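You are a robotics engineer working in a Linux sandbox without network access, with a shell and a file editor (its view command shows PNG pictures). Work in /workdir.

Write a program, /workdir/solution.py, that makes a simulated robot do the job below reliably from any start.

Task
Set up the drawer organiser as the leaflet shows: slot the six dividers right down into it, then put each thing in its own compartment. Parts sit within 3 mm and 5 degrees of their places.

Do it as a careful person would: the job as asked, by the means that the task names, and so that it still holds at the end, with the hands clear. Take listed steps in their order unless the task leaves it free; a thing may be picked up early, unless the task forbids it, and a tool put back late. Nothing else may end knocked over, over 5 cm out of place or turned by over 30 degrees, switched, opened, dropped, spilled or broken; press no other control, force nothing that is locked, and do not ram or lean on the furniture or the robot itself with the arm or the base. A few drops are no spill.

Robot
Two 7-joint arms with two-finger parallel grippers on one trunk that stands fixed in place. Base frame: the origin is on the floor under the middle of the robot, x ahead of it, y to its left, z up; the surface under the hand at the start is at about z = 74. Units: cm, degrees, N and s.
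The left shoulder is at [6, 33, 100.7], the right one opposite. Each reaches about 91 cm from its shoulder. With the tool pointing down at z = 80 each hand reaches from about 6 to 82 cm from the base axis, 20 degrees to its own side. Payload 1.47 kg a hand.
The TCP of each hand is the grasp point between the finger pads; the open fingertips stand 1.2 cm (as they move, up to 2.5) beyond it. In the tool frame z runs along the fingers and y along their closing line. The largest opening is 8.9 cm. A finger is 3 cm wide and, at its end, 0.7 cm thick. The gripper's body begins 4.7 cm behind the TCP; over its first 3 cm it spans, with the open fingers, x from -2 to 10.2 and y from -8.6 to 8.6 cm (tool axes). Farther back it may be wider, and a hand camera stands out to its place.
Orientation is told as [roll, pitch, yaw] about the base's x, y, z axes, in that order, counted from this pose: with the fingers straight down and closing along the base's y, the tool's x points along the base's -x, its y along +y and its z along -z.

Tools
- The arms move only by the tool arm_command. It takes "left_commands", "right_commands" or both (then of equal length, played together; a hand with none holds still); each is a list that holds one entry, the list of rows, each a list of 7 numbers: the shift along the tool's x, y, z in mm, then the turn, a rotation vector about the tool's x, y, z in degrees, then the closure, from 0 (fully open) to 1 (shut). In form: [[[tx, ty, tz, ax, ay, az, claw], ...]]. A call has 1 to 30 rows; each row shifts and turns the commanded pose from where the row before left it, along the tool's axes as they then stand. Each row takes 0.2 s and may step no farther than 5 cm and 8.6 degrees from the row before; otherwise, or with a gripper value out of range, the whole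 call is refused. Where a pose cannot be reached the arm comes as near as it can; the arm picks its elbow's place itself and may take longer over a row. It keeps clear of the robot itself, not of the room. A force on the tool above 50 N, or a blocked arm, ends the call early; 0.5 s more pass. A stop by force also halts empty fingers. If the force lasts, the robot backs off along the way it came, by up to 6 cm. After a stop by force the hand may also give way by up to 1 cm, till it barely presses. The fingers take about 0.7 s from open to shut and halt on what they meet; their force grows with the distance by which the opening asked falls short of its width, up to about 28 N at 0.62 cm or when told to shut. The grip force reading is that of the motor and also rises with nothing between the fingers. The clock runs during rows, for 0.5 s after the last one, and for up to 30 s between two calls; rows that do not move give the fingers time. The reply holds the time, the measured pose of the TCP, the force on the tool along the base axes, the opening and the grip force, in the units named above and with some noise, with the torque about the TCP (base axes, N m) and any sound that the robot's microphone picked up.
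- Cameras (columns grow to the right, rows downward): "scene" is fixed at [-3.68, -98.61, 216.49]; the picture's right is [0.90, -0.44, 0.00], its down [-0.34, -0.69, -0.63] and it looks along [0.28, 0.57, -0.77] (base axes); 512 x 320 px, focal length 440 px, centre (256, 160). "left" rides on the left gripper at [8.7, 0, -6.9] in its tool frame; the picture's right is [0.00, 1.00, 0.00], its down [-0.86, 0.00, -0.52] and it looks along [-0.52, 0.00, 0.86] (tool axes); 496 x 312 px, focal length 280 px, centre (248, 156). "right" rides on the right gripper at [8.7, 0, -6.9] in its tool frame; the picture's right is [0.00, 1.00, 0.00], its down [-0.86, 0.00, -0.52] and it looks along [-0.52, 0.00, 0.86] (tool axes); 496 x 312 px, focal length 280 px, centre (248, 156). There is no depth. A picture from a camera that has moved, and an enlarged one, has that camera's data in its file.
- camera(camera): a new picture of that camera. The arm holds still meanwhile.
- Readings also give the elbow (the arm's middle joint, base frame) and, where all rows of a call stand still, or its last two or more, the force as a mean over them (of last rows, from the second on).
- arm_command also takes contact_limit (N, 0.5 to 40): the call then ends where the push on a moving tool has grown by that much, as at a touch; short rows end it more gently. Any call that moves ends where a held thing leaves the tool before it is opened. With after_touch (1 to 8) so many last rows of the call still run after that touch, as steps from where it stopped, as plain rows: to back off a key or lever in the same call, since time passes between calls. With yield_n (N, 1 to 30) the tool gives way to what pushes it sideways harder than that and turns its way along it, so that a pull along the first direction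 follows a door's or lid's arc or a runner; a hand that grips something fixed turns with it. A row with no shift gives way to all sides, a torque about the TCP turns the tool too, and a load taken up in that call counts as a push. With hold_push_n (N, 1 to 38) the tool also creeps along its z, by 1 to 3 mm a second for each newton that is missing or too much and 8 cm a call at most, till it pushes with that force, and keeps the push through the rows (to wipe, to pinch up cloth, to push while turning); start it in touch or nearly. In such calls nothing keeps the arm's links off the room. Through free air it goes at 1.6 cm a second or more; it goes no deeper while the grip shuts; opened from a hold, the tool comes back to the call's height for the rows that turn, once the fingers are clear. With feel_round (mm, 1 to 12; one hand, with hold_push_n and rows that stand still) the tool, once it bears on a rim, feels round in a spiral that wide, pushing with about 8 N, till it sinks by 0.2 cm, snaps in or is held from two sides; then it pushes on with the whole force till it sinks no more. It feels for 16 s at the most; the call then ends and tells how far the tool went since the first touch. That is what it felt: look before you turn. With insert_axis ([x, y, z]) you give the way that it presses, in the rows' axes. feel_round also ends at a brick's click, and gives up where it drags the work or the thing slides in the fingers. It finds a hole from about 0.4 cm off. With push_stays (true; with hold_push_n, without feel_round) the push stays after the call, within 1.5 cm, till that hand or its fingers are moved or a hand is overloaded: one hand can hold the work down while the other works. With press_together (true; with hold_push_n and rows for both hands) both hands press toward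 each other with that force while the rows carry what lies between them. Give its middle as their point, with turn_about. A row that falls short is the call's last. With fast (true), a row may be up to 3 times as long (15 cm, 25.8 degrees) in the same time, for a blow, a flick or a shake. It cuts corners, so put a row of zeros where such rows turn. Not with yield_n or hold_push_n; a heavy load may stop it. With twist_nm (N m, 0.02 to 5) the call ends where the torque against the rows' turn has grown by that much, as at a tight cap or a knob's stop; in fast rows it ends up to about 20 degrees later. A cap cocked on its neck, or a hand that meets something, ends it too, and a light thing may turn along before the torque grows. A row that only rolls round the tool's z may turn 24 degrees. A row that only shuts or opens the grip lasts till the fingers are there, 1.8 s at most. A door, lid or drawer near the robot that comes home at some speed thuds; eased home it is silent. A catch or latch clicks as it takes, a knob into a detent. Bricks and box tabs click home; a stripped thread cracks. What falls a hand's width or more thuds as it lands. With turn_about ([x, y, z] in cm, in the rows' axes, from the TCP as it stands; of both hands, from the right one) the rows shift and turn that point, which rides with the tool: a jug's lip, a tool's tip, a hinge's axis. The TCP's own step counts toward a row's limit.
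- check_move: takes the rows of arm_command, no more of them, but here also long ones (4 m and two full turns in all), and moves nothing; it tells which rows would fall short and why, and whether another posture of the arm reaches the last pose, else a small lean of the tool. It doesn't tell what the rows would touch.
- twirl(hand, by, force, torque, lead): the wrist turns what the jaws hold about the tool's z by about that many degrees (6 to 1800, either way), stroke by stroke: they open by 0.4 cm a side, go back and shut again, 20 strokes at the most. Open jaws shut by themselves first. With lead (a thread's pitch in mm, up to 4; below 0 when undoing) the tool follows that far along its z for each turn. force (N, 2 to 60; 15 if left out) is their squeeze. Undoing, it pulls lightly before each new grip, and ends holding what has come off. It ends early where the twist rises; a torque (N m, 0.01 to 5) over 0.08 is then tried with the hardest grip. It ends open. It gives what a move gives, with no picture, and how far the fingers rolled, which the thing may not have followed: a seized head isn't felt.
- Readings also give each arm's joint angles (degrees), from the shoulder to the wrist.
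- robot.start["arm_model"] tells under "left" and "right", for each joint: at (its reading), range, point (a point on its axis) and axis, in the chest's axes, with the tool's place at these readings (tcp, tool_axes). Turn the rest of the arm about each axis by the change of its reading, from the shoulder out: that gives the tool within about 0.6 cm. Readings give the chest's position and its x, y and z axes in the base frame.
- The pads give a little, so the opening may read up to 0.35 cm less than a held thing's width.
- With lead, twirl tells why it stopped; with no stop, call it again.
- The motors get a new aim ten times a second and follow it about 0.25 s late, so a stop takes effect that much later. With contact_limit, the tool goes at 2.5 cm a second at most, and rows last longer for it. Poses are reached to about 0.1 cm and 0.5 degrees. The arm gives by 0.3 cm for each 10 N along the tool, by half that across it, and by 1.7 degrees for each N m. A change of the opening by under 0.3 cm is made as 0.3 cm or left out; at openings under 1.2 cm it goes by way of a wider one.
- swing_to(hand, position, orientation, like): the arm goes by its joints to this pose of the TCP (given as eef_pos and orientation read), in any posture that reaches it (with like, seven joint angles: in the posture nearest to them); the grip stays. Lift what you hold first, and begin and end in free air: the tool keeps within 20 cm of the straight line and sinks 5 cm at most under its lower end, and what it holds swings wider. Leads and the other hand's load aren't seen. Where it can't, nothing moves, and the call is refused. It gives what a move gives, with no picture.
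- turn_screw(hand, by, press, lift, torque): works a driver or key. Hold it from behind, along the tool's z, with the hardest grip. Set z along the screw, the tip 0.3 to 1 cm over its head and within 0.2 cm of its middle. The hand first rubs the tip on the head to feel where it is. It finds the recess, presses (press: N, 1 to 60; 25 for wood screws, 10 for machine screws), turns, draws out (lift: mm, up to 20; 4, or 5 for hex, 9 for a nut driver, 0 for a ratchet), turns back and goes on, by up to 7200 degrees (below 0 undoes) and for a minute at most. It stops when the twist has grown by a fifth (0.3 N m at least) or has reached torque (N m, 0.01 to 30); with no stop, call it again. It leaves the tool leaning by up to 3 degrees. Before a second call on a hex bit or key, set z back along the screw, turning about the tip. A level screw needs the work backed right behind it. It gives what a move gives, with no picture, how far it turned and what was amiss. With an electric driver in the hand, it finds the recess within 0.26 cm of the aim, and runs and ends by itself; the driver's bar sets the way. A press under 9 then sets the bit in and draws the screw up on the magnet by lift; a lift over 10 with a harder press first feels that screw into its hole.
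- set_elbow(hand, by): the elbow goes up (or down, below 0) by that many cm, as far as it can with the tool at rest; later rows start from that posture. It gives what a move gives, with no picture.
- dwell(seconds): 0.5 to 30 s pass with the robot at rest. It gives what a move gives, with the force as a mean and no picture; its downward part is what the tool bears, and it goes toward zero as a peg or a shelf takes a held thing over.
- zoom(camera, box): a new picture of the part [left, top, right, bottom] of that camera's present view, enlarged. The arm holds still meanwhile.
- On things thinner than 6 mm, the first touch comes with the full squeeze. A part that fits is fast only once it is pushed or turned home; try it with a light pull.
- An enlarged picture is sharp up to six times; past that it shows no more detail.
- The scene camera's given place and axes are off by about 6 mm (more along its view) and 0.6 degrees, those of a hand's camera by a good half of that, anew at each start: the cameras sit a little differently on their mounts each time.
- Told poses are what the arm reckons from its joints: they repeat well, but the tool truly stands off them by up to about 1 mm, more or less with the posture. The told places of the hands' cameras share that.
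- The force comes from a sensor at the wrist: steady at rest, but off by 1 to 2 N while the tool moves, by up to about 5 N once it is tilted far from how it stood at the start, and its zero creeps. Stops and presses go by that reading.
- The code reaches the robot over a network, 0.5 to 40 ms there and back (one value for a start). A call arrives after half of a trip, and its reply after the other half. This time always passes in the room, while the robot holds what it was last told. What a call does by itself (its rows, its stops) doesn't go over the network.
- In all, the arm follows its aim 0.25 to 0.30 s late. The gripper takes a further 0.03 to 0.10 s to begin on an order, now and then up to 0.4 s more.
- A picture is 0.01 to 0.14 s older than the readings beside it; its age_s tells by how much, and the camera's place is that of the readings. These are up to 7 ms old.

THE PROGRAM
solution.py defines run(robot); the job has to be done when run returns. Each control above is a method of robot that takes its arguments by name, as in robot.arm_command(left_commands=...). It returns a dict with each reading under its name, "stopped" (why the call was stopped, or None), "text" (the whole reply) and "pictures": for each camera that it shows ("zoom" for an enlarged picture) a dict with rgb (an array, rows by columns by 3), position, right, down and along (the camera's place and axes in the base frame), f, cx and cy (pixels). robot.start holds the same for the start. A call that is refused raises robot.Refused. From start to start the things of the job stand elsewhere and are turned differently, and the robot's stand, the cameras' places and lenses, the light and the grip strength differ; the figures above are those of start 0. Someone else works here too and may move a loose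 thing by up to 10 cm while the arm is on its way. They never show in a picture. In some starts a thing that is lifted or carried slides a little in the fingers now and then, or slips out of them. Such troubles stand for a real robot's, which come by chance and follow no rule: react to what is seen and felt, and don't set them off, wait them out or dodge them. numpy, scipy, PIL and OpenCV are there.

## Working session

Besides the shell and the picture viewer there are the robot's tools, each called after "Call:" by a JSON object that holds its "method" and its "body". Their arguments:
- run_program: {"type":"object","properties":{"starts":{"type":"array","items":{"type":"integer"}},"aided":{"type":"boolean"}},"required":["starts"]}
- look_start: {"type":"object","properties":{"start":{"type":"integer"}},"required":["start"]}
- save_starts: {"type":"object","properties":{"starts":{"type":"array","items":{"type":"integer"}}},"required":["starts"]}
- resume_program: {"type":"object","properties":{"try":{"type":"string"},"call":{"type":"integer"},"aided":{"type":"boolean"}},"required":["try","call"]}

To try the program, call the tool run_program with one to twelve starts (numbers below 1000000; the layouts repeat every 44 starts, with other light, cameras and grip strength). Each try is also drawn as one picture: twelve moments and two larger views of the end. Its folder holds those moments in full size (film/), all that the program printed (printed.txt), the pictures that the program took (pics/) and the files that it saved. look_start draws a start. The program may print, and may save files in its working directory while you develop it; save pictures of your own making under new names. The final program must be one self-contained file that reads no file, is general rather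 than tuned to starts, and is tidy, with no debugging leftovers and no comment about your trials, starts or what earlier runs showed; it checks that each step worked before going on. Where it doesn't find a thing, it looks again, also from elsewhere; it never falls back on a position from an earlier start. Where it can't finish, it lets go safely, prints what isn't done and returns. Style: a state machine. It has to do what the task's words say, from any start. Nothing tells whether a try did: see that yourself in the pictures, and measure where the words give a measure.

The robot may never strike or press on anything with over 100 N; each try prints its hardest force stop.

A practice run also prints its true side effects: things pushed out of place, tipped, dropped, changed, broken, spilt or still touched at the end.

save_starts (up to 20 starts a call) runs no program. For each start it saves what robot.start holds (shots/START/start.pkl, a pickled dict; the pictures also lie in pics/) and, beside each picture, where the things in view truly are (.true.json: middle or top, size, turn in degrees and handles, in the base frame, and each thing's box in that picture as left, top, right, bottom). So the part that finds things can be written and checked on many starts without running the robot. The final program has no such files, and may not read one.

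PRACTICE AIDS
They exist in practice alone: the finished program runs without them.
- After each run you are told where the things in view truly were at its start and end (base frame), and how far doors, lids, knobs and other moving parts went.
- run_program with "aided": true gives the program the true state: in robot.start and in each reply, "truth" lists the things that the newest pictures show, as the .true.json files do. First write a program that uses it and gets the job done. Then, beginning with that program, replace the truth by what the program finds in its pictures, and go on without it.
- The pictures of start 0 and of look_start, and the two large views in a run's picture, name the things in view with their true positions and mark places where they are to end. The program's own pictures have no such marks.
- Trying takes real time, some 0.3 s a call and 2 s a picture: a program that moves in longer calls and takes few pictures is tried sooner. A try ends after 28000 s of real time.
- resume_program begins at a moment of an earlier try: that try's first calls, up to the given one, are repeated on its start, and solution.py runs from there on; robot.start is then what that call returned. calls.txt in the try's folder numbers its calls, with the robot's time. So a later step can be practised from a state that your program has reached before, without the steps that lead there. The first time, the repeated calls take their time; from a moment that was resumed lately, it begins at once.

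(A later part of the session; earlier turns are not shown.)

Call:
{"method": "run_program", "body": {"starts": [0,2,4,9,11,13,16,18], "aided": true}}

```text
start 0: the program ran to its end; ended at 1182 s after 648 calls; force stops 0; side effects: none; picture: runs/016_start0/film.png
truly, at the start (base frame, cm): drawer organiser middle [45.9, 5.0, 75.8], turned -90.0 degrees; long divider middle [49.5, 43.5, 76.0], turned 0.0 degrees; long divider middle [49.5, 40.3, 76.0], turned 0.0 degrees; cross divider middle [49.5, 37.1, 76.0], turned 0.0 degrees; cross divider middle [49.5, 33.9, 76.0], turned 0.0 degrees; cross divider middle [49.5, 30.7, 76.0], turned 0.0 degrees; short divider middle [49.5, 27.5, 76.0], turned 0.0 degrees; memo cube middle [45.2, -27.1, 76.5], turned 46.0 degrees; staple box middle [63.0, -6.7, 76.1], turned -87.0 degrees; paper clip tub middle [36.0, -37.2, 76.4], turned -12.0 degrees; hole punch middle [55.8, -17.7, 76.6], turned 2.0 degrees; address stamp middle [47.7, -37.0, 77.3], turned -68.0 degrees; correction fluid bottle middle [62.4, -1.1, 77.7], turned -57.0 degrees; battery carton middle [37.3, -28.2, 77.0], turned -100.0 degrees; paste pot middle [65.5, 13.6, 77.0], turned -74.0 degrees; block rubber middle [57.4, -36.3, 75.4], turned -113.0 degrees
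truly, at the end (base frame, cm): drawer organiser middle [46.0, 4.8, 75.8], turned -90.0 degrees; long divider middle [43.4, 4.8, 75.9], turned -90.0 degrees; long divider middle [48.6, 4.8, 75.9], turned -90.0 degrees; cross divider middle [46.0, 1.6, 75.9], turned 0.0 degrees; cross divider middle [46.0, 8.0, 75.9], turned 0.0 degrees; cross divider middle [46.0, 12.8, 75.9], turned 0.0 degrees; short divider middle [49.0, -3.2, 75.9], turned 0.0 degrees; staple box middle [60.7, -1.4, 76.6], turned -53.0 degrees; paper clip tub middle [37.3, -21.0, 76.4], turned -3.0 degrees; hole punch middle [49.2, -10.9, 81.3], turned 39.0 degrees; address stamp middle [45.9, 16.0, 77.4], turned -91.0 degrees; correction fluid bottle middle [52.2, 10.3, 76.9], turned 66.0 degrees; battery carton middle [42.3, -15.0, 77.8], turned -88.0 degrees; paste pot middle [46.2, 5.5, 77.1], turned -172.0 degrees; block rubber middle [54.4, -28.8, 75.4], turned -108.0 degrees; washi tape roll middle [52.0, 16.0, 76.0], turned -32.0 degrees
Place: the right hand was stopped: forced drop in row 11
Place: the left hand was stopped: forced drop in row 11
Place: the right hand was stopped: stopped in row 7 (right hand): the force on the tool changed by as much as was asked; the commanded pose now lies on the row's line, as far along as the tool got
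Place: the right hand was stopped: forced drop in row 10
Place: the left hand was stopped: forced drop in row 14
Pick: the left hand was stopped: stopped in row 7 (left hand): the held thing left the tool; the commanded pose is now the measured one
Place: the left hand was stopped: forced drop in row 10
Place: the left hand was stopped: forced drop in row 9
Place: the right hand was stopped: forced drop in row 13
Place: the right hand was stopped: forced drop in row 9
Place: the right hand was stopped: forced drop in row 12
Pick: the right hand was stopped: stopped in row 2 (right hand): the force on the tool changed by as much as was asked; the commanded pose now lies on the row's line, as far along as the tool got
Place: the left hand was stopped: forced drop in row 11
Not done: rubber band tub

start 2: the program ran to its end; ended at 1111 s after 603 calls; force stops 0; side effects: none; picture: runs/016_start2/film.png
truly, at the start (base frame, cm): drawer organiser middle [52.0, 4.4, 75.8], turned -90.0 degrees; long divider middle [59.5, 38.5, 76.0], turned 0.0 degrees; long divider middle [59.5, 35.3, 76.0], turned 0.0 degrees; cross divider middle [59.5, 32.1, 76.0], turned 0.0 degrees; cross divider middle [59.5, 28.9, 76.0], turned 0.0 degrees; cross divider middle [59.5, 25.7, 76.0], turned 0.0 degrees; short divider middle [59.5, 22.5, 76.0], turned 0.0 degrees; memo cube middle [58.7, -31.0, 76.5], turned -81.0 degrees; staple box middle [73.0, -11.7, 76.1], turned -87.0 degrees; paper clip tub middle [49.3, -40.2, 76.4], turned -90.0 degrees; hole punch middle [67.8, -21.2, 76.6], turned 0.0 degrees; address stamp middle [59.0, -40.2, 77.3], turned -70.0 degrees; correction fluid bottle middle [73.0, -4.7, 77.7], turned -90.0 degrees; battery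 carton middle [49.0, -31.0, 77.0], turned -102.0 degrees; paste pot middle [73.0, 9.3, 77.0], turned -90.0 degrees; block rubber middle [66.1, -41.1, 75.4], turned -56.0 degrees
truly, at the end (base frame, cm): drawer organiser middle [52.2, 4.3, 75.8], turned -90.0 degrees; long divider middle [49.6, 4.3, 75.9], turned -90.0 degrees; long divider middle [54.8, 4.3, 75.9], turned -90.0 degrees; cross divider middle [52.1, 12.3, 75.9], turned 0.0 degrees; cross divider middle [52.2, 1.1, 75.9], turned 0.0 degrees; cross divider middle [52.2, 7.5, 75.9], turned 0.0 degrees; short divider middle [55.3, -3.6, 75.9], turned 0.0 degrees; memo cube middle [55.3, -20.0, 76.9], turned -61.0 degrees; staple box middle [59.1, -0.3, 79.2], turned -90.0 degrees; paper clip tub middle [46.2, 4.2, 76.5], turned -90.0 degrees; hole punch middle [46.1, -4.6, 76.7], turned 90.0 degrees; address stamp middle [52.1, 15.5, 77.4], turned -89.0 degrees; correction fluid bottle middle [52.1, 9.9, 77.8], turned -89.0 degrees; battery carton middle [49.8, -21.0, 77.0], turned -99.0 degrees; paste pot middle [65.0, -7.1, 75.7], turned 142.0 degrees; block rubber middle [52.3, -7.0, 75.5], turned -90.0 degrees
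Place: the right hand was stopped: forced drop in row 12
Place: the left hand was stopped: forced drop in row 13
Place: the right hand was stopped: forced drop in row 11
Place: the right hand was stopped: forced drop in row 14
Place: the right hand was stopped: forced drop in row 12
All parts are in their places.

start 4: the program ran to its end; ended at 1225 s after 642 calls; force stops 0; side effects: none; picture: runs/016_start4/film.png
truly, at the start (base frame, cm): drawer organiser middle [48.9, 18.0, 75.8], turned -91.0 degrees; long divider middle [54.8, 53.7, 76.0], turned 0.0 degrees; long divider middle [54.8, 50.5, 76.0], turned 0.0 degrees; cross divider middle [54.8, 47.3, 76.0], turned 0.0 degrees; cross divider middle [54.9, 44.1, 76.0], turned 0.0 degrees; cross divider middle [54.9, 40.9, 76.0], turned 0.0 degrees; short divider middle [54.9, 37.7, 76.0], turned 0.0 degrees; memo cube middle [57.0, -16.9, 76.5], turned -82.0 degrees; staple box middle [68.0, 3.3, 76.1], turned -87.0 degrees; paper clip tub middle [44.3, -25.2, 76.4], turned -90.0 degrees; hole punch middle [62.8, -6.2, 76.6], turned 0.0 degrees; address stamp middle [56.3, -26.8, 77.3], turned -159.0 degrees; correction fluid bottle middle [69.6, 9.2, 77.7], turned -162.0 degrees; battery carton middle [44.0, -16.0, 77.0], turned -102.0 degrees; paste pot middle [68.0, 24.3, 77.0], turned -90.0 degrees; block rubber middle [63.8, -24.8, 75.4], turned -115.0 degrees
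truly, at the end (base frame, cm): drawer organiser middle [49.0, 17.9, 75.8], turned -91.0 degrees; long divider middle [46.3, 18.0, 75.9], turned -91.0 degrees; long divider middle [51.5, 17.9, 75.9], turned -91.0 degrees; cross divider middle [48.9, 14.7, 75.9], turned -1.0 degrees; cross divider middle [49.2, 25.9, 75.9], turned -2.0 degrees; cross divider middle [49.0, 21.1, 75.9], turned -1.0 degrees; short divider middle [51.8, 9.9, 75.9], turned -2.0 degrees; memo cube middle [43.1, 29.2, 76.6], turned -2.0 degrees; staple box middle [55.0, 11.7, 76.3], turned 175.0 degrees; hole punch middle [50.8, 1.5, 79.4], turned 53.0 degrees; correction fluid bottle middle [60.4, 13.3, 77.4], turned -171.0 degrees; battery carton middle [45.2, -8.4, 77.0], turned -100.0 degrees; paste pot middle [55.4, 18.8, 81.7], turned -104.0 degrees; block rubber middle [65.1, -18.1, 75.4], turned -79.0 degrees; washi tape roll middle [55.3, 29.0, 76.0], turned -106.0 degrees; drawing pin box middle [55.1, 23.4, 76.2], turned -92.0 degrees
Place: the left hand was stopped: forced drop in row 11
Place: the right hand was stopped: forced drop in row 12
Place: the right hand was stopped: forced drop in row 10
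Place: the left hand was stopped: forced drop in row 13
Place: the right hand was stopped: forced drop in row 10
Place: the right hand was stopped: forced drop in row 12
Place: the left hand was stopped: forced drop in row 10
Place: the left hand was stopped: forced drop in row 14
Place: the right hand was stopped: forced drop in row 9
Place: the right hand was stopped: forced drop in row 14
All parts are in their places.

start 9: the program ran to its end; ended at 1156 s after 607 calls; force stops 0; side effects: none; picture: runs/016_start9/film.png
truly, at the start (base frame, cm): drawer organiser middle [52.7, 10.6, 75.8], turned -89.0 degrees; long divider middle [59.5, 48.5, 76.0], turned 0.0 degrees; long divider middle [59.5, 45.3, 76.0], turned 0.0 degrees; cross divider middle [59.5, 42.1, 76.0], turned 0.0 degrees; cross divider middle [59.5, 38.9, 76.0], turned 0.0 degrees; cross divider middle [59.5, 35.7, 76.0], turned 0.0 degrees; short divider middle [59.5, 32.5, 76.0], turned 0.0 degrees; memo cube middle [59.6, -19.8, 76.5], turned -176.0 degrees; staple box middle [73.0, -1.7, 76.1], turned -87.0 degrees; paper clip tub middle [49.3, -30.2, 76.4], turned -90.0 degrees; hole punch middle [67.8, -11.2, 76.6], turned 0.0 degrees; address stamp middle [59.0, -30.2, 77.3], turned -70.0 degrees; correction fluid bottle middle [73.0, 5.3, 77.7], turned -90.0 degrees; battery carton middle [49.0, -21.0, 77.0], turned -102.0 degrees; paste pot middle [73.0, 19.3, 77.0], turned -90.0 degrees; block rubber middle [66.3, -28.9, 75.4], turned 78.0 degrees
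truly, at the end (base frame, cm): drawer organiser middle [52.7, 10.6, 75.8], turned -89.0 degrees; long divider middle [50.1, 10.6, 75.9], turned -89.0 degrees; long divider middle [55.4, 10.7, 75.9], turned -89.0 degrees; cross divider middle [52.6, 18.6, 75.9], turned 1.0 degrees; cross divider middle [52.8, 7.5, 75.9], turned 1.0 degrees; cross divider middle [52.7, 13.8, 75.9], turned 1.0 degrees; short divider middle [56.0, 2.7, 75.9], turned 1.0 degrees; memo cube middle [59.9, -21.4, 76.5], turned -175.0 degrees; staple box middle [46.7, 16.0, 76.2], turned -89.0 degrees; paper clip tub middle [46.6, 10.5, 76.5], turned -38.0 degrees; hole punch middle [46.8, 1.7, 76.7], turned 91.0 degrees; address stamp middle [52.4, 21.9, 77.4], turned -89.0 degrees; correction fluid bottle middle [64.5, 13.5, 75.6], turned 16.0 degrees; battery carton middle [52.7, 10.5, 77.1], turned -89.0 degrees; paste pot middle [65.4, 19.4, 75.7], turned -94.0 degrees; block rubber middle [60.9, -16.8, 77.2], turned 95.0 degrees
Place: the left hand was stopped: forced drop in row 12
Place: the right hand was stopped: forced drop in row 12
Place: the left hand was stopped: forced drop in row 9
Pick: the address stamp is not where it was
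Place: the left hand was stopped: forced drop in row 11
Pick: the right hand was stopped: stopped in row 8 (right hand): the force on the tool changed by as much as was asked; the commanded pose now lies on the row's line, as far along as the tool got
Pick: the right hand was stopped: stopped in row 6 (right hand): the force on the tool changed by as much as was asked; the commanded pose now lies on the row's line, as far along as the tool got
Not done: memo cube

start 11: the program ran to its end; ended at 1102 s after 595 calls; force stops 0; side effects: none; picture: runs/016_start11/film.png
truly, at the start (base frame, cm): drawer organiser middle [48.3, -4.3, 75.8], turned 89.0 degrees; long divider middle [53.2, 34.4, 76.0], turned 2.0 degrees; long divider middle [53.3, 31.2, 76.0], turned 2.0 degrees; cross divider middle [53.4, 28.0, 76.0], turned 2.0 degrees; cross divider middle [53.5, 24.8, 76.0], turned 2.0 degrees; cross divider middle [53.6, 21.6, 76.0], turned 2.0 degrees; short divider middle [53.7, 18.4, 76.0], turned 2.0 degrees; memo cube middle [53.7, -36.0, 76.5], turned -81.0 degrees; staple box middle [68.0, -16.7, 76.1], turned -87.0 degrees; paper clip tub middle [44.3, -45.2, 76.4], turned -90.0 degrees; hole punch middle [62.8, -26.2, 76.6], turned 0.0 degrees; address stamp middle [54.0, -45.2, 77.3], turned -70.0 degrees; correction fluid bottle middle [68.0, -9.7, 77.7], turned -90.0 degrees; battery carton middle [44.0, -36.0, 77.0], turned -102.0 degrees; paste pot middle [68.0, 4.3, 77.0], turned -90.0 degrees; block rubber middle [64.0, -46.7, 75.4], turned 108.0 degrees
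truly, at the end (base frame, cm): drawer organiser middle [48.3, -4.4, 75.8], turned 89.0 degrees; long divider middle [45.7, -4.3, 75.9], turned -91.0 degrees; long divider middle [50.9, -4.4, 75.9], turned -91.0 degrees; cross divider middle [48.2, -7.5, 75.9], turned -1.0 degrees; cross divider middle [48.5, 3.6, 75.9], turned -1.0 degrees; cross divider middle [48.4, -1.2, 75.9], turned -1.0 degrees; short divider middle [51.2, -12.4, 75.9], turned -1.0 degrees; memo cube middle [42.5, 7.0, 76.6], turned -91.0 degrees; staple box middle [61.8, -12.6, 76.6], turned -72.0 degrees; paper clip tub middle [42.2, -4.4, 76.5], turned -76.0 degrees; hole punch middle [50.3, -21.5, 79.2], turned 41.0 degrees; address stamp middle [48.6, 6.8, 77.4], turned -92.0 degrees; correction fluid bottle middle [61.3, -6.2, 78.8], turned -86.0 degrees; battery carton middle [44.3, -27.6, 77.0], turned -97.0 degrees; paste pot middle [61.0, 1.3, 76.9], turned -98.0 degrees; block rubber middle [48.1, -15.6, 75.5], turned 89.0 degrees
Place: the right hand was stopped: forced drop in row 9
Place: the left hand was stopped: forced drop in row 11
Place: the right hand was stopped: forced drop in row 10
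Place: the left hand was stopped: forced drop in row 9
Place: the right hand was stopped: forced drop in row 9
Place: the right hand was stopped: forced drop in row 10
Place: the right hand was stopped: forced drop in row 10
Place: the right hand was stopped: forced drop in row 13
All parts are in their places.

start 13: the program ran to its end; ended at 1255 s after 672 calls; force stops 0; side effects: none; picture: runs/016_start13/film.png
truly, at the start (base frame, cm): drawer organiser middle [55.3, 14.0, 75.8], turned -94.0 degrees; long divider middle [59.5, 53.5, 76.0], turned 0.0 degrees; long divider middle [59.5, 50.3, 76.0], turned 0.0 degrees; cross divider middle [59.5, 47.1, 76.0], turned 0.0 degrees; cross divider middle [59.5, 43.9, 76.0], turned 0.0 degrees; cross divider middle [59.5, 40.7, 76.0], turned 0.0 degrees; short divider middle [59.5, 37.5, 76.0], turned 0.0 degrees; memo cube middle [52.4, -19.6, 76.5], turned 92.0 degrees; staple box middle [73.0, 3.3, 76.1], turned -87.0 degrees; paper clip tub middle [48.6, -27.7, 76.4], turned -89.0 degrees; hole punch middle [66.8, -8.4, 76.6], turned 1.0 degrees; address stamp middle [60.4, -18.1, 77.3], turned 96.0 degrees; correction fluid bottle middle [76.0, 8.9, 77.7], turned -64.0 degrees; battery carton middle [45.5, -20.1, 77.0], turned 100.0 degrees; paste pot middle [73.0, 24.3, 77.0], turned -90.0 degrees; block rubber middle [68.1, -27.0, 75.4], turned -114.0 degrees
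truly, at the end (base frame, cm): drawer organiser middle [55.3, 14.1, 75.8], turned -94.0 degrees; long divider middle [57.9, 13.9, 75.9], turned -94.0 degrees; long divider middle [52.7, 14.2, 75.9], turned -94.0 degrees; cross divider middle [55.1, 10.9, 75.9], turned -4.0 degrees; cross divider middle [55.5, 17.2, 75.9], turned -4.0 degrees; cross divider middle [55.8, 22.0, 75.9], turned -4.0 degrees; short divider middle [57.8, 5.8, 75.9], turned -4.0 degrees; memo cube middle [56.9, -18.4, 76.5], turned 90.0 degrees; staple box middle [49.7, 20.1, 76.2], turned -94.0 degrees; paper clip tub middle [52.7, -8.3, 76.9], turned 25.0 degrees; hole punch middle [61.9, -7.7, 77.0], turned -23.0 degrees; address stamp middle [56.2, 25.2, 77.4], turned 84.0 degrees; correction fluid bottle middle [66.7, 13.5, 78.2], turned -65.0 degrees; battery carton middle [48.0, -12.6, 77.0], turned 99.0 degrees; paste pot middle [55.0, 8.4, 77.1], turned -95.0 degrees; block rubber middle [68.1, -27.0, 75.4], turned -114.0 degrees
Place: the left hand was stopped: forced drop in row 10
Place: the right hand was stopped: forced drop in row 13
Place: the right hand was stopped: stopped in row 3 (right hand): the force on the tool changed by as much as was asked; the commanded pose now lies on the row's line, as far along as the tool got
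Pick: the left hand was stopped: stopped in row 7 (left hand): the held thing left the tool; the commanded pose is now the measured one
Place: the left hand was stopped: forced drop in row 11
Place: the right hand was stopped: forced drop in row 11
Pick: the memo cube is not where it was
Place: the right hand was stopped: forced drop in row 11
Place: the right hand was stopped: stopped in row 4 (right hand): the force on the tool changed by as much as was asked; the commanded pose now lies on the row's line, as far along as the tool got
Place: the left hand was stopped: forced drop in row 10
Place: the right hand was stopped: forced drop in row 9
Not done: block rubber

start 16: the program ran to its end; ended at 1135 s after 621 calls; force stops 0; side effects: none; picture: runs/016_start16/film.png
truly, at the start (base frame, cm): drawer organiser middle [44.6, 7.8, 75.8], turned -91.0 degrees; long divider middle [49.2, 44.4, 76.0], turned 1.0 degrees; long divider middle [49.3, 41.2, 76.0], turned 1.0 degrees; cross divider middle [49.4, 38.0, 76.0], turned 1.0 degrees; cross divider middle [49.5, 34.8, 76.0], turned 1.0 degrees; cross divider middle [49.5, 31.6, 76.0], turned 1.0 degrees; short divider middle [49.6, 28.4, 76.0], turned 1.0 degrees; memo cube middle [50.8, -24.8, 76.5], turned 57.0 degrees; staple box middle [63.0, -6.7, 76.1], turned -87.0 degrees; paper clip tub middle [40.8, -37.7, 76.4], turned -128.0 degrees; hole punch middle [57.8, -16.2, 76.6], turned 0.0 degrees; address stamp middle [48.8, -32.9, 77.3], turned 14.0 degrees; correction fluid bottle middle [63.0, 0.3, 77.7], turned -90.0 degrees; battery carton middle [39.0, -26.0, 77.0], turned -102.0 degrees; paste pot middle [61.0, 15.6, 77.0], turned -164.0 degrees; block rubber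 middle [56.9, -34.9, 75.4], turned 54.0 degrees
truly, at the end (base frame, cm): drawer organiser middle [44.6, 7.6, 75.8], turned -91.0 degrees; long divider middle [41.9, 7.7, 75.9], turned -91.0 degrees; long divider middle [47.2, 7.6, 75.9], turned -90.0 degrees; cross divider middle [44.6, 10.9, 75.9], turned -1.0 degrees; cross divider middle [44.7, 15.7, 75.9], turned -1.0 degrees; cross divider middle [44.5, 4.5, 75.9], turned -1.0 degrees; short divider middle [47.5, -0.4, 75.9], turned -1.0 degrees; memo cube middle [48.4, -16.7, 76.5], turned 69.0 degrees; staple box middle [49.7, 3.1, 81.5], turned -97.0 degrees; paper clip tub middle [40.2, -28.1, 76.4], turned -125.0 degrees; hole punch middle [43.1, -4.5, 80.1], turned 57.0 degrees; address stamp middle [44.7, 18.8, 77.4], turned 89.0 degrees; correction fluid bottle middle [48.9, 14.0, 78.0], turned -103.0 degrees; battery carton middle [39.8, -17.9, 77.2], turned -53.0 degrees; paste pot middle [50.1, 8.9, 76.2], turned -116.0 degrees; washi tape roll middle [55.5, -9.0, 76.8], turned -120.0 degrees
Place: the left hand was stopped: forced drop in row 11
Place: the right hand was stopped: forced drop in row 14
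Place: the left hand was stopped: forced drop in row 11
Place: the right hand was stopped: forced drop in row 9
Place: the left hand was stopped: forced drop in row 14
Place: the right hand was stopped: forced drop in row 11
Place: the left hand was stopped: forced drop in row 14
Place: the left hand was stopped: forced drop in row 11
Place: the left hand was stopped: forced drop in row 13
Place: the left hand was stopped: forced drop in row 13
Place: the right hand was stopped: forced drop in row 11
Place: the right hand was stopped: forced drop in row 10
Place: the right hand was stopped: forced drop in row 13
All parts are in their places.

start 18: the program ran to its end; ended at 1138 s after 624 calls; force stops 0; side effects: none; picture: runs/016_start18/film.png
truly, at the start (base frame, cm): drawer organiser middle [49.9, 5.8, 75.8], turned -93.0 degrees; long divider middle [54.5, 43.5, 76.0], turned 0.0 degrees; long divider middle [54.5, 40.3, 76.0], turned 0.0 degrees; cross divider middle [54.5, 37.1, 76.0], turned 0.0 degrees; cross divider middle [54.5, 33.9, 76.0], turned 0.0 degrees; cross divider middle [54.5, 30.7, 76.0], turned 0.0 degrees; short divider middle [54.5, 27.5, 76.0], turned 0.0 degrees; memo cube middle [51.3, -26.7, 76.5], turned 120.0 degrees; staple box middle [68.0, -6.7, 76.1], turned -87.0 degrees; paper clip tub middle [44.3, -35.2, 76.4], turned -90.0 degrees; hole punch middle [62.8, -16.2, 76.6], turned 0.0 degrees; address stamp middle [54.0, -35.2, 77.3], turned -70.0 degrees; correction fluid bottle middle [68.0, 0.3, 77.7], turned -90.0 degrees; battery carton middle [44.0, -26.0, 77.0], turned -102.0 degrees; paste pot middle [68.0, 14.3, 77.0], turned -90.0 degrees; block rubber middle [60.4, -36.1, 75.4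], turned -101.0 degrees
truly, at the end (base frame, cm): drawer organiser middle [49.9, 5.7, 75.8], turned -93.0 degrees; long divider middle [52.5, 5.6, 75.9], turned -93.0 degrees; long divider middle [47.3, 5.8, 75.9], turned -93.0 degrees; cross divider middle [50.4, 13.7, 75.9], turned -3.0 degrees; cross divider middle [50.1, 8.9, 75.9], turned -3.0 degrees; cross divider middle [49.8, 2.5, 75.9], turned -3.0 degrees; short divider middle [52.6, -2.5, 75.9], turned -3.0 degrees; memo cube middle [44.6, 17.2, 76.6], turned 87.0 degrees; staple box middle [44.3, 11.6, 76.2], turned -92.0 degrees; hole punch middle [43.3, -2.8, 76.7], turned 87.0 degrees; address stamp middle [50.4, 16.9, 77.4], turned -93.0 degrees; correction fluid bottle middle [50.3, 11.4, 77.8], turned -93.0 degrees; battery carton middle [49.8, 5.7, 77.1], turned -91.0 degrees; paste pot middle [61.9, 8.5, 77.6], turned -120.0 degrees; block rubber middle [49.4, -5.5, 75.5], turned -92.0 degrees; washi tape roll middle [56.6, 16.6, 76.0], turned -62.0 degrees
Place: the left hand was stopped: forced drop in row 10
Place: the left hand was stopped: forced drop in row 10
Place: the address stamp is not to be seen in the fingers
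Place: the right hand was stopped: forced drop in row 9
All parts are in their places.
```

```bash
cd /workdir && ls && wc -l src/* && cat build.py
```

```text
_all.py
build.py
cal008.pkl
cal1.py
cfg_div.py
cfg_thing.py
dev_tail.py
ed.py
ex_head.py
found008.pkl
lib.py
margins.py
mont.py
ov.py
pics
rp.py
runs
score.py
shots
solution.py
src
src_010
src_011
src_014
st.py
start0
t10.py
t11.py
t12.py
t13.py
t14.py
t15.py
t16.py
t17.py
t18.py
t19.py
t2.py
t20.py
t21.py
t22.py
t3.py
t4.py
t5.py
t6.py
t7.py
t8.py
t9.py
t_cal.py
tail_collect.py
tail_drop.py
   66 src/a_head.py
   87 src/b_shapes.py
   97 src/c_kinds.py
  271 src/d_vision.py
   53 src/e_calib.py
  230 src/f_arm.py
  109 src/g_plan.py
  515 src/h_job.py
 1428 total
import glob,sys
src=''.join(open(f).read() for f in sorted(glob.glob('/workdir/src/*.py')))
if 'final' in sys.argv: out=''.join(l for l in src.splitlines(True) if '#dbg' not in l)
else: out=src+open('/workdir/dev_tail.py').read()+''.join(open(f).read() for f in sys.argv[1:])
open('/workdir/solution.py','w').write(out); compile(out,'solution.py','exec'); print(len(out.splitlines()),'lines')
```

```bash
cd /workdir && cat src/a_head.py src/b_shapes.py src/c_kinds.py
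```

```text
"""Set up the drawer organiser as its leaflet shows: six dividers, then fourteen things.

Units are cm, degrees and N. A pose is a 4x4 matrix. Every part is known by its shape; the hand
cameras find it by its colour and outline, and the same outline fit tells how it lies in the fingers
and how it sits in the organiser. A state machine takes the parts in the leaflet's order.
"""
import copy
import itertools
from contextlib import suppress
from dataclasses import dataclass
from enum import Enum, auto

import cv2
import numpy as np
from scipy.ndimage import gaussian_filter1d
from scipy.optimize import least_squares
from scipy.spatial.transform import Rotation


# ---------------------------------------------------------------- poses

def pose(at=(0, 0, 0), yaw=0.0, pitch=0.0, roll=0.0):
    out = np.eye(4)
    out[:3, :3] = Rotation.from_euler('xyz', [roll, pitch, yaw], degrees=True).as_matrix()
    out[:3, 3] = at
    return out


def twist(six):
    """The pose of a shift (first three numbers) and a rotation vector (last three)."""
    out = pose(six[:3])
    out[:3, :3] = Rotation.from_rotvec(six[3:6], degrees=True).as_matrix()
    return out


def inv(frame):
    return np.linalg.inv(frame)


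def put(frame, points):
    return np.asarray(points, float) @ frame[:3, :3].T + frame[:3, 3]


def yaw_of(frame):
    return float(np.degrees(np.arctan2(frame[1, 0], frame[0, 0])))


def tilt_of(frame):
    return float(np.degrees(np.arccos(np.clip(frame[2, 2], -1, 1))))


def wrap(angle, period=360.0):
    return (angle + period / 2) % period - period / 2


def heading(angle):
    return np.array([np.cos(np.radians(angle)), np.sin(np.radians(angle)), 0.0])


def norm(vector):
    return float(np.linalg.norm(vector))


UP = np.array([0.0, 0.0, 1.0])
FINGERS_DOWN = np.diag([-1.0, 1.0, -1.0, 1.0])


# ---------------------------------------------------------------- shapes

def ring(a, b, z, corner=0.0):
    """A rectangle with half sizes a and b and round corners (a circle where corner = a = b)."""
    steps = 1 if corner <= 0 else 4 if corner < 0.7 else 13
    turns = np.concatenate([np.linspace(q, q + 1, steps) for q in range(4)]) * np.pi / 2
    signs = np.repeat([[1, 1], [-1, 1], [-1, -1], [1, -1]], steps, axis=0)
    flat = signs * [a - corner, b - corner] + corner * np.column_stack([np.cos(turns), np.sin(turns)])
    return np.column_stack([flat, np.full(len(flat), z)])


class Solid:
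    """A convex body, or (with a normal) the edges of a flat face. A hole has the part's colour outside."""

    WAYS = np.vstack([[np.array(way) / norm(way) for way in itertools.product((-1, 0, 1), repeat=3) if any(way)],
                      [heading(22.5 + 45 * k) for k in range(8)]])

    def __init__(self, points, normal=None, hole=False, ways=WAYS):
        self.points, self.normal, self.hole, self.ways = np.asarray(points, float), normal, hole, ways
        self.extent = (self.points @ ways.T).max(0)

    def moved(self, frame):
        normal = None if self.normal is None else frame[:3, :3] @ self.normal
        return Solid(put(frame, self.points), normal, self.hole, self.ways @ frame[:3, :3].T)

    def distance(self, points):
        return (points @ self.ways.T - self.extent).max(-1)

    def hides(self, points, eye, margin):
        """Which of the points the body, grown by the margin, hides from the eye."""
        if self.normal is not None:
            return np.zeros(len(points), bool)
        room = margin + self.extent - points @ self.ways.T
        rate = (eye - points) @ self.ways.T
        cross = room / np.where(np.abs(rate) < 1e-9, 1e-9, rate)
        enter = np.where(rate <= -1e-9, cross, 0).max(1)
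        return np.maximum(enter, 0) < np.where(rate > -1e-9, cross, 1).min(1)


def block(length, width, low, high, corner=0.0, bevel=0.0):
    rings = []
    for angle in np.radians([0, 30, 60, 90] if bevel else [0]):
        inset, rise = bevel * (1 - np.cos(angle)), bevel * (1 - np.sin(angle))
        for z in (low + rise, high - rise):
            rings.append(ring(length / 2 - inset, width / 2 - inset, z, max(corner, bevel) - inset))
    return Solid(np.vstack(rings))


def turned(*profile):
    """A body of revolution from (diameter, height) pairs."""
    return Solid(np.vstack([ring(d / 2, d / 2, z, d / 2) for d, z in profile]))


def face(length, width, z, corner=0.0, hole=False):
    return Solid(ring(length / 2, width / 2, z, corner), UP, hole)


def disc(diameter, z, hole=False):
    return face(diameter, diameter, z, diameter / 2, hole)


def carton(length, width, height):
    return [face(length, width, height), block(length, width, 0, height)]


def tub(diameter, height, lid):
    return [disc(diameter - 0.1, height), turned((diameter, height - lid), (diameter, height - 0.1)),
            turned((diameter - 0.2, 0.1), (diameter - 0.2, height - lid))]


OPEN = 8.88
ON_EDGE = pose(roll=90)
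FINGER = [block(2.8, 3.6, -0.2, 0.0, 0.25).moved(pose((0, 0, -1.93)) @ ON_EDGE),
          block(3.0, 3.8, -0.7, -0.2, 0.3).moved(pose((0, 0, -1.9)) @ ON_EDGE),
          block(1.5, 3.0, -1.25, -0.7, 0.4).moved(pose((0, 0, -2.35)) @ ON_EDGE),
          block(2.4, 4.0, -1.8, 0.0).moved(pose((0, 0, -5.7)) @ ON_EDGE)]


def tip_of(opening):
    """How far the fingertips stand beyond the TCP: the fingers swing on 5.5 cm links."""
    return float(np.sqrt(5.5 ** 2 - (opening / 2 - 0.895) ** 2) - 3.005)


def finger_frames(opening):
    return [pose((0, side * opening / 2, tip_of(opening)), yaw=90 - 90 * side) for side in (1, -1)]



# ---------------------------------------------------------------- the parts

@dataclass(frozen=True)
class Tint:
    """A colour as log(red / green) and log(blue / green), with the range of its brightness."""
    red: float
    blue: float
    darkest: float = 0.15
    brightest: float = 1.0


@dataclass(eq=False)
class Kind:
    """A part's shape, in a frame at the middle of its foot with x along its length."""
    name: str
    size: tuple
    tint: Tint
    solids: list
    period: float = 180.0      # the turn after which it looks the same; 0 for a round thing
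    depth: float = 1.2         # how far below its top the fingertips go
    grips: dict = None         # the width between the pads, by the tool's turn against the part
    mark: Solid = None         # the outline from above by which it is searched

    def __post_init__(self):
        length, width, _ = self.size
        self.grips = self.grips or ({0: width, 90: length} if self.period == 180 else {0: width})
        self.mark = self.mark or self.solids[0]


TABLE = 74.0
TRAY = 0.4
FLOOR = 0.5
RACK = 0.6
SHEET, BLADE, NOTCH, CHAMFER = 0.4, 2.8, 0.46, 0.15
COLUMN_LINES = (-8.0, -3.2, 3.2, 8.0)
ROW_LINES = (-2.6, 2.6)

WOOD, IVORY = Tint(0.2, -0.55), Tint(0.04, -0.19, 0.5)
ORGANISER = Kind('organiser', (30, 20, 3.6), WOOD, [block(30, 20, 0, 3.6, 0.1, 0.1)], mark=face(30, 20, 3.6))
WALLS = [block(*size, 0, 3.6).moved(pose(side * np.array(at))) for side in (-1, 1)
         for size, at in (((30, 0.8), (0, 9.6, 0)), ((0.8, 20), (14.6, 0, 0)))]


def divider(name, length, notches, notches_up, period=180.0):
    cuts = sorted([-length / 2 + CHAMFER, length / 2 - CHAMFER] +
                  [x + side * (NOTCH / 2 + CHAMFER) for x in notches * notches_up for side in (-1, 1)])
    tops = [face(b - a, SHEET, BLADE).moved(pose(((a + b) / 2, 0, 0))) for a, b in zip(cuts[::2], cuts[1::2])]
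    slits = [face(NOTCH, BLADE / 2, SHEET / 2, hole=True).moved(pose((x, 0, BLADE * (0.25 + 0.5 * notches_up)), roll=roll))
             for x in notches for roll in (-90, 90)]
    return Kind(name, (length, SHEET, BLADE), IVORY, [block(length, SHEET, 0, BLADE), *tops, *slits], period, 1.8,
                {0: SHEET}, face(length, SHEET, BLADE))


LONG = divider('long divider', 28.9, COLUMN_LINES, True)
CROSS = divider('cross divider', 18.9, ROW_LINES, False)
SHORT = divider('short divider', 12.75, (-5.675, -0.475), False, 360.0)
DIVIDERS = (LONG, CROSS, SHORT)

TAPE = Kind('washi tape roll', (5.2, 5.2, 3.0), Tint(-0.84, -0.13),
            [disc(5.2, 3.0), turned((5.2, 0), (5.2, 3.0)), disc(3.15, 3.0, hole=True)], 0)
PRINTED_BOX = [*carton(5.6, 3.6, 3.4), face(5.02, 3.28, 3.4, hole=True), face(4.72, 2.98, 3.4)]
PINS = Kind('drawing pin box', (5.6, 3.6, 3.4), Tint(1.12, -0.18), PRINTED_BOX)
BANDS = Kind('rubber band tub', (5.2, 5.2, 4.6), Tint(0.02, -0.12, 0.35), tub(5.2, 4.6, 0.9), 0, 1.3)
TIN = Kind('stamp tin', (5.7, 3.7, 2.4), Tint(0.03, -0.22, 0.3), [face(5.6, 3.6, 2.4, 0.45), block(5.7, 3.7, 0, 2.35, 0.5)],
           180, 0.8)
TWINE = Kind('twine spool', (5.0, 5.0, 4.6), Tint(0.24, -0.51, 0.3),
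             [disc(4.9, 4.6), turned((5.0, 4.2), (5.0, 4.55)), turned((4.6, 0.4), (4.6, 4.2)), turned((5.0, 0), (5.0, 0.4))], 0, 1.3)
STAMP = Kind('address stamp', (5.2, 3.8, 5.8), Tint(0.26, -0.48),
             [face(5.1, 3.7, 1.9), block(5.2, 3.8, 0.3, 1.9, bevel=0.15), turned((1.6, 1.9), (1.4, 3.4)),
              turned((1.4, 3.4), (2.6, 4.6), (2.6, 5.3), (2.3, 5.65), (1.6, 5.8))], 180, 1.7, dict.fromkeys(range(0, 180, 30), 2.6))
BOTTLE = Kind('correction fluid bottle', (3.2, 3.2, 6.6), Tint(0.01, -0.11, 0.6),
              [turned((3.2, 0.1), (3.2, 3.6), (2.2, 4.1)), turned((2.0, 4.1), (1.85, 6.6))], 0, 1.8, {0: 1.95}, disc(3.2, 3.4))
BATTERY = Kind('battery carton', (5.6, 3.0, 5.2), Tint(0.5, -0.82), carton(5.6, 3.0, 5.2), 180, 1.7)
PASTE = Kind('paste pot', (3.6, 3.6, 5.2), Tint(0.49, 0.55), tub(3.6, 5.2, 1.1), 0, 1.5)
RUBBER = Kind('block rubber', (5.2, 3.6, 2.0), Tint(0.46, -0.03), [block(5.2, 3.6, 0, 2.0, bevel=0.35)], 180, 1.1,
              mark=face(5.2, 3.6, 1.6, 0.35))
MEMO = Kind('memo cube', (5.1, 5.1, 4.2), Tint(0.07, -0.95), carton(5.1, 5.1, 4.2), 90)
STAPLES = Kind('staple box', (5.6, 3.6, 3.4), Tint(-0.55, 0.41), PRINTED_BOX)
CLIPS = Kind('paper clip tub', (5.2, 5.2, 4.0), Tint(-0.69, -0.66), tub(5.2, 4.0, 0.9), 0)
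PUNCH = Kind('hole punch', (9.8, 5.0, 4.4), Tint(0.04, -0.17, 0.0),
             [block(9.6, 4.6, 3.2, 4.4, bevel=0.35), block(9.8, 5.0, 0, 0.9, bevel=0.3), face(9.0, 4.2, 1.05)], 180, 1.3,
             {0: 4.8}, face(9.5, 4.4, 4.15, 0.35))

# The leaflet, step by step: each part with its place and turn in the organiser, whose x points to
# the robot's right and whose y points away from it. Within a step the low things come first, since
# the fingers need the room beside them.
LEAFLET = [
    (LONG, 0, 2.6, 0), (LONG, 0, -2.6, 0),
    (CROSS, -8, 0, 90), (CROSS, -3.2, 0, 90), (CROSS, 3.2, 0, 90),
    (SHORT, 8, 3.075, 90),
    (TIN, 5.6, 6, 90), (TAPE, -11.2, 6, 0), (PINS, -5.6, 6, 90), (TWINE, 11.2, 6, 0), (BANDS, 0, 6, 0),
    (RUBBER, 11.2, 0, 0), (PASTE, 5.6, 0, 0), (BATTERY, 0, 0, 0), (STAMP, -11.2, 0, 0), (BOTTLE, -5.6, 0, 0),
    (STAPLES, -5.6, -6, 90), (CLIPS, 0, -6, 0), (MEMO, -11.2, -6, 0), (PUNCH, 8.8, -6.08, 0)]
SEARCH_ORDER = [CROSS, LONG, SHORT, MEMO, STAPLES, PINS, CLIPS, PASTE, TAPE, BATTERY, RUBBER, TWINE, STAMP, BOTTLE, BANDS, TIN, PUNCH]
GRID = Kind('grid', ORGANISER.size, IVORY, [kind.mark.moved(pose((u, v, FLOOR), turn)) for kind, u, v, turn in LEAFLET[:6]])
```

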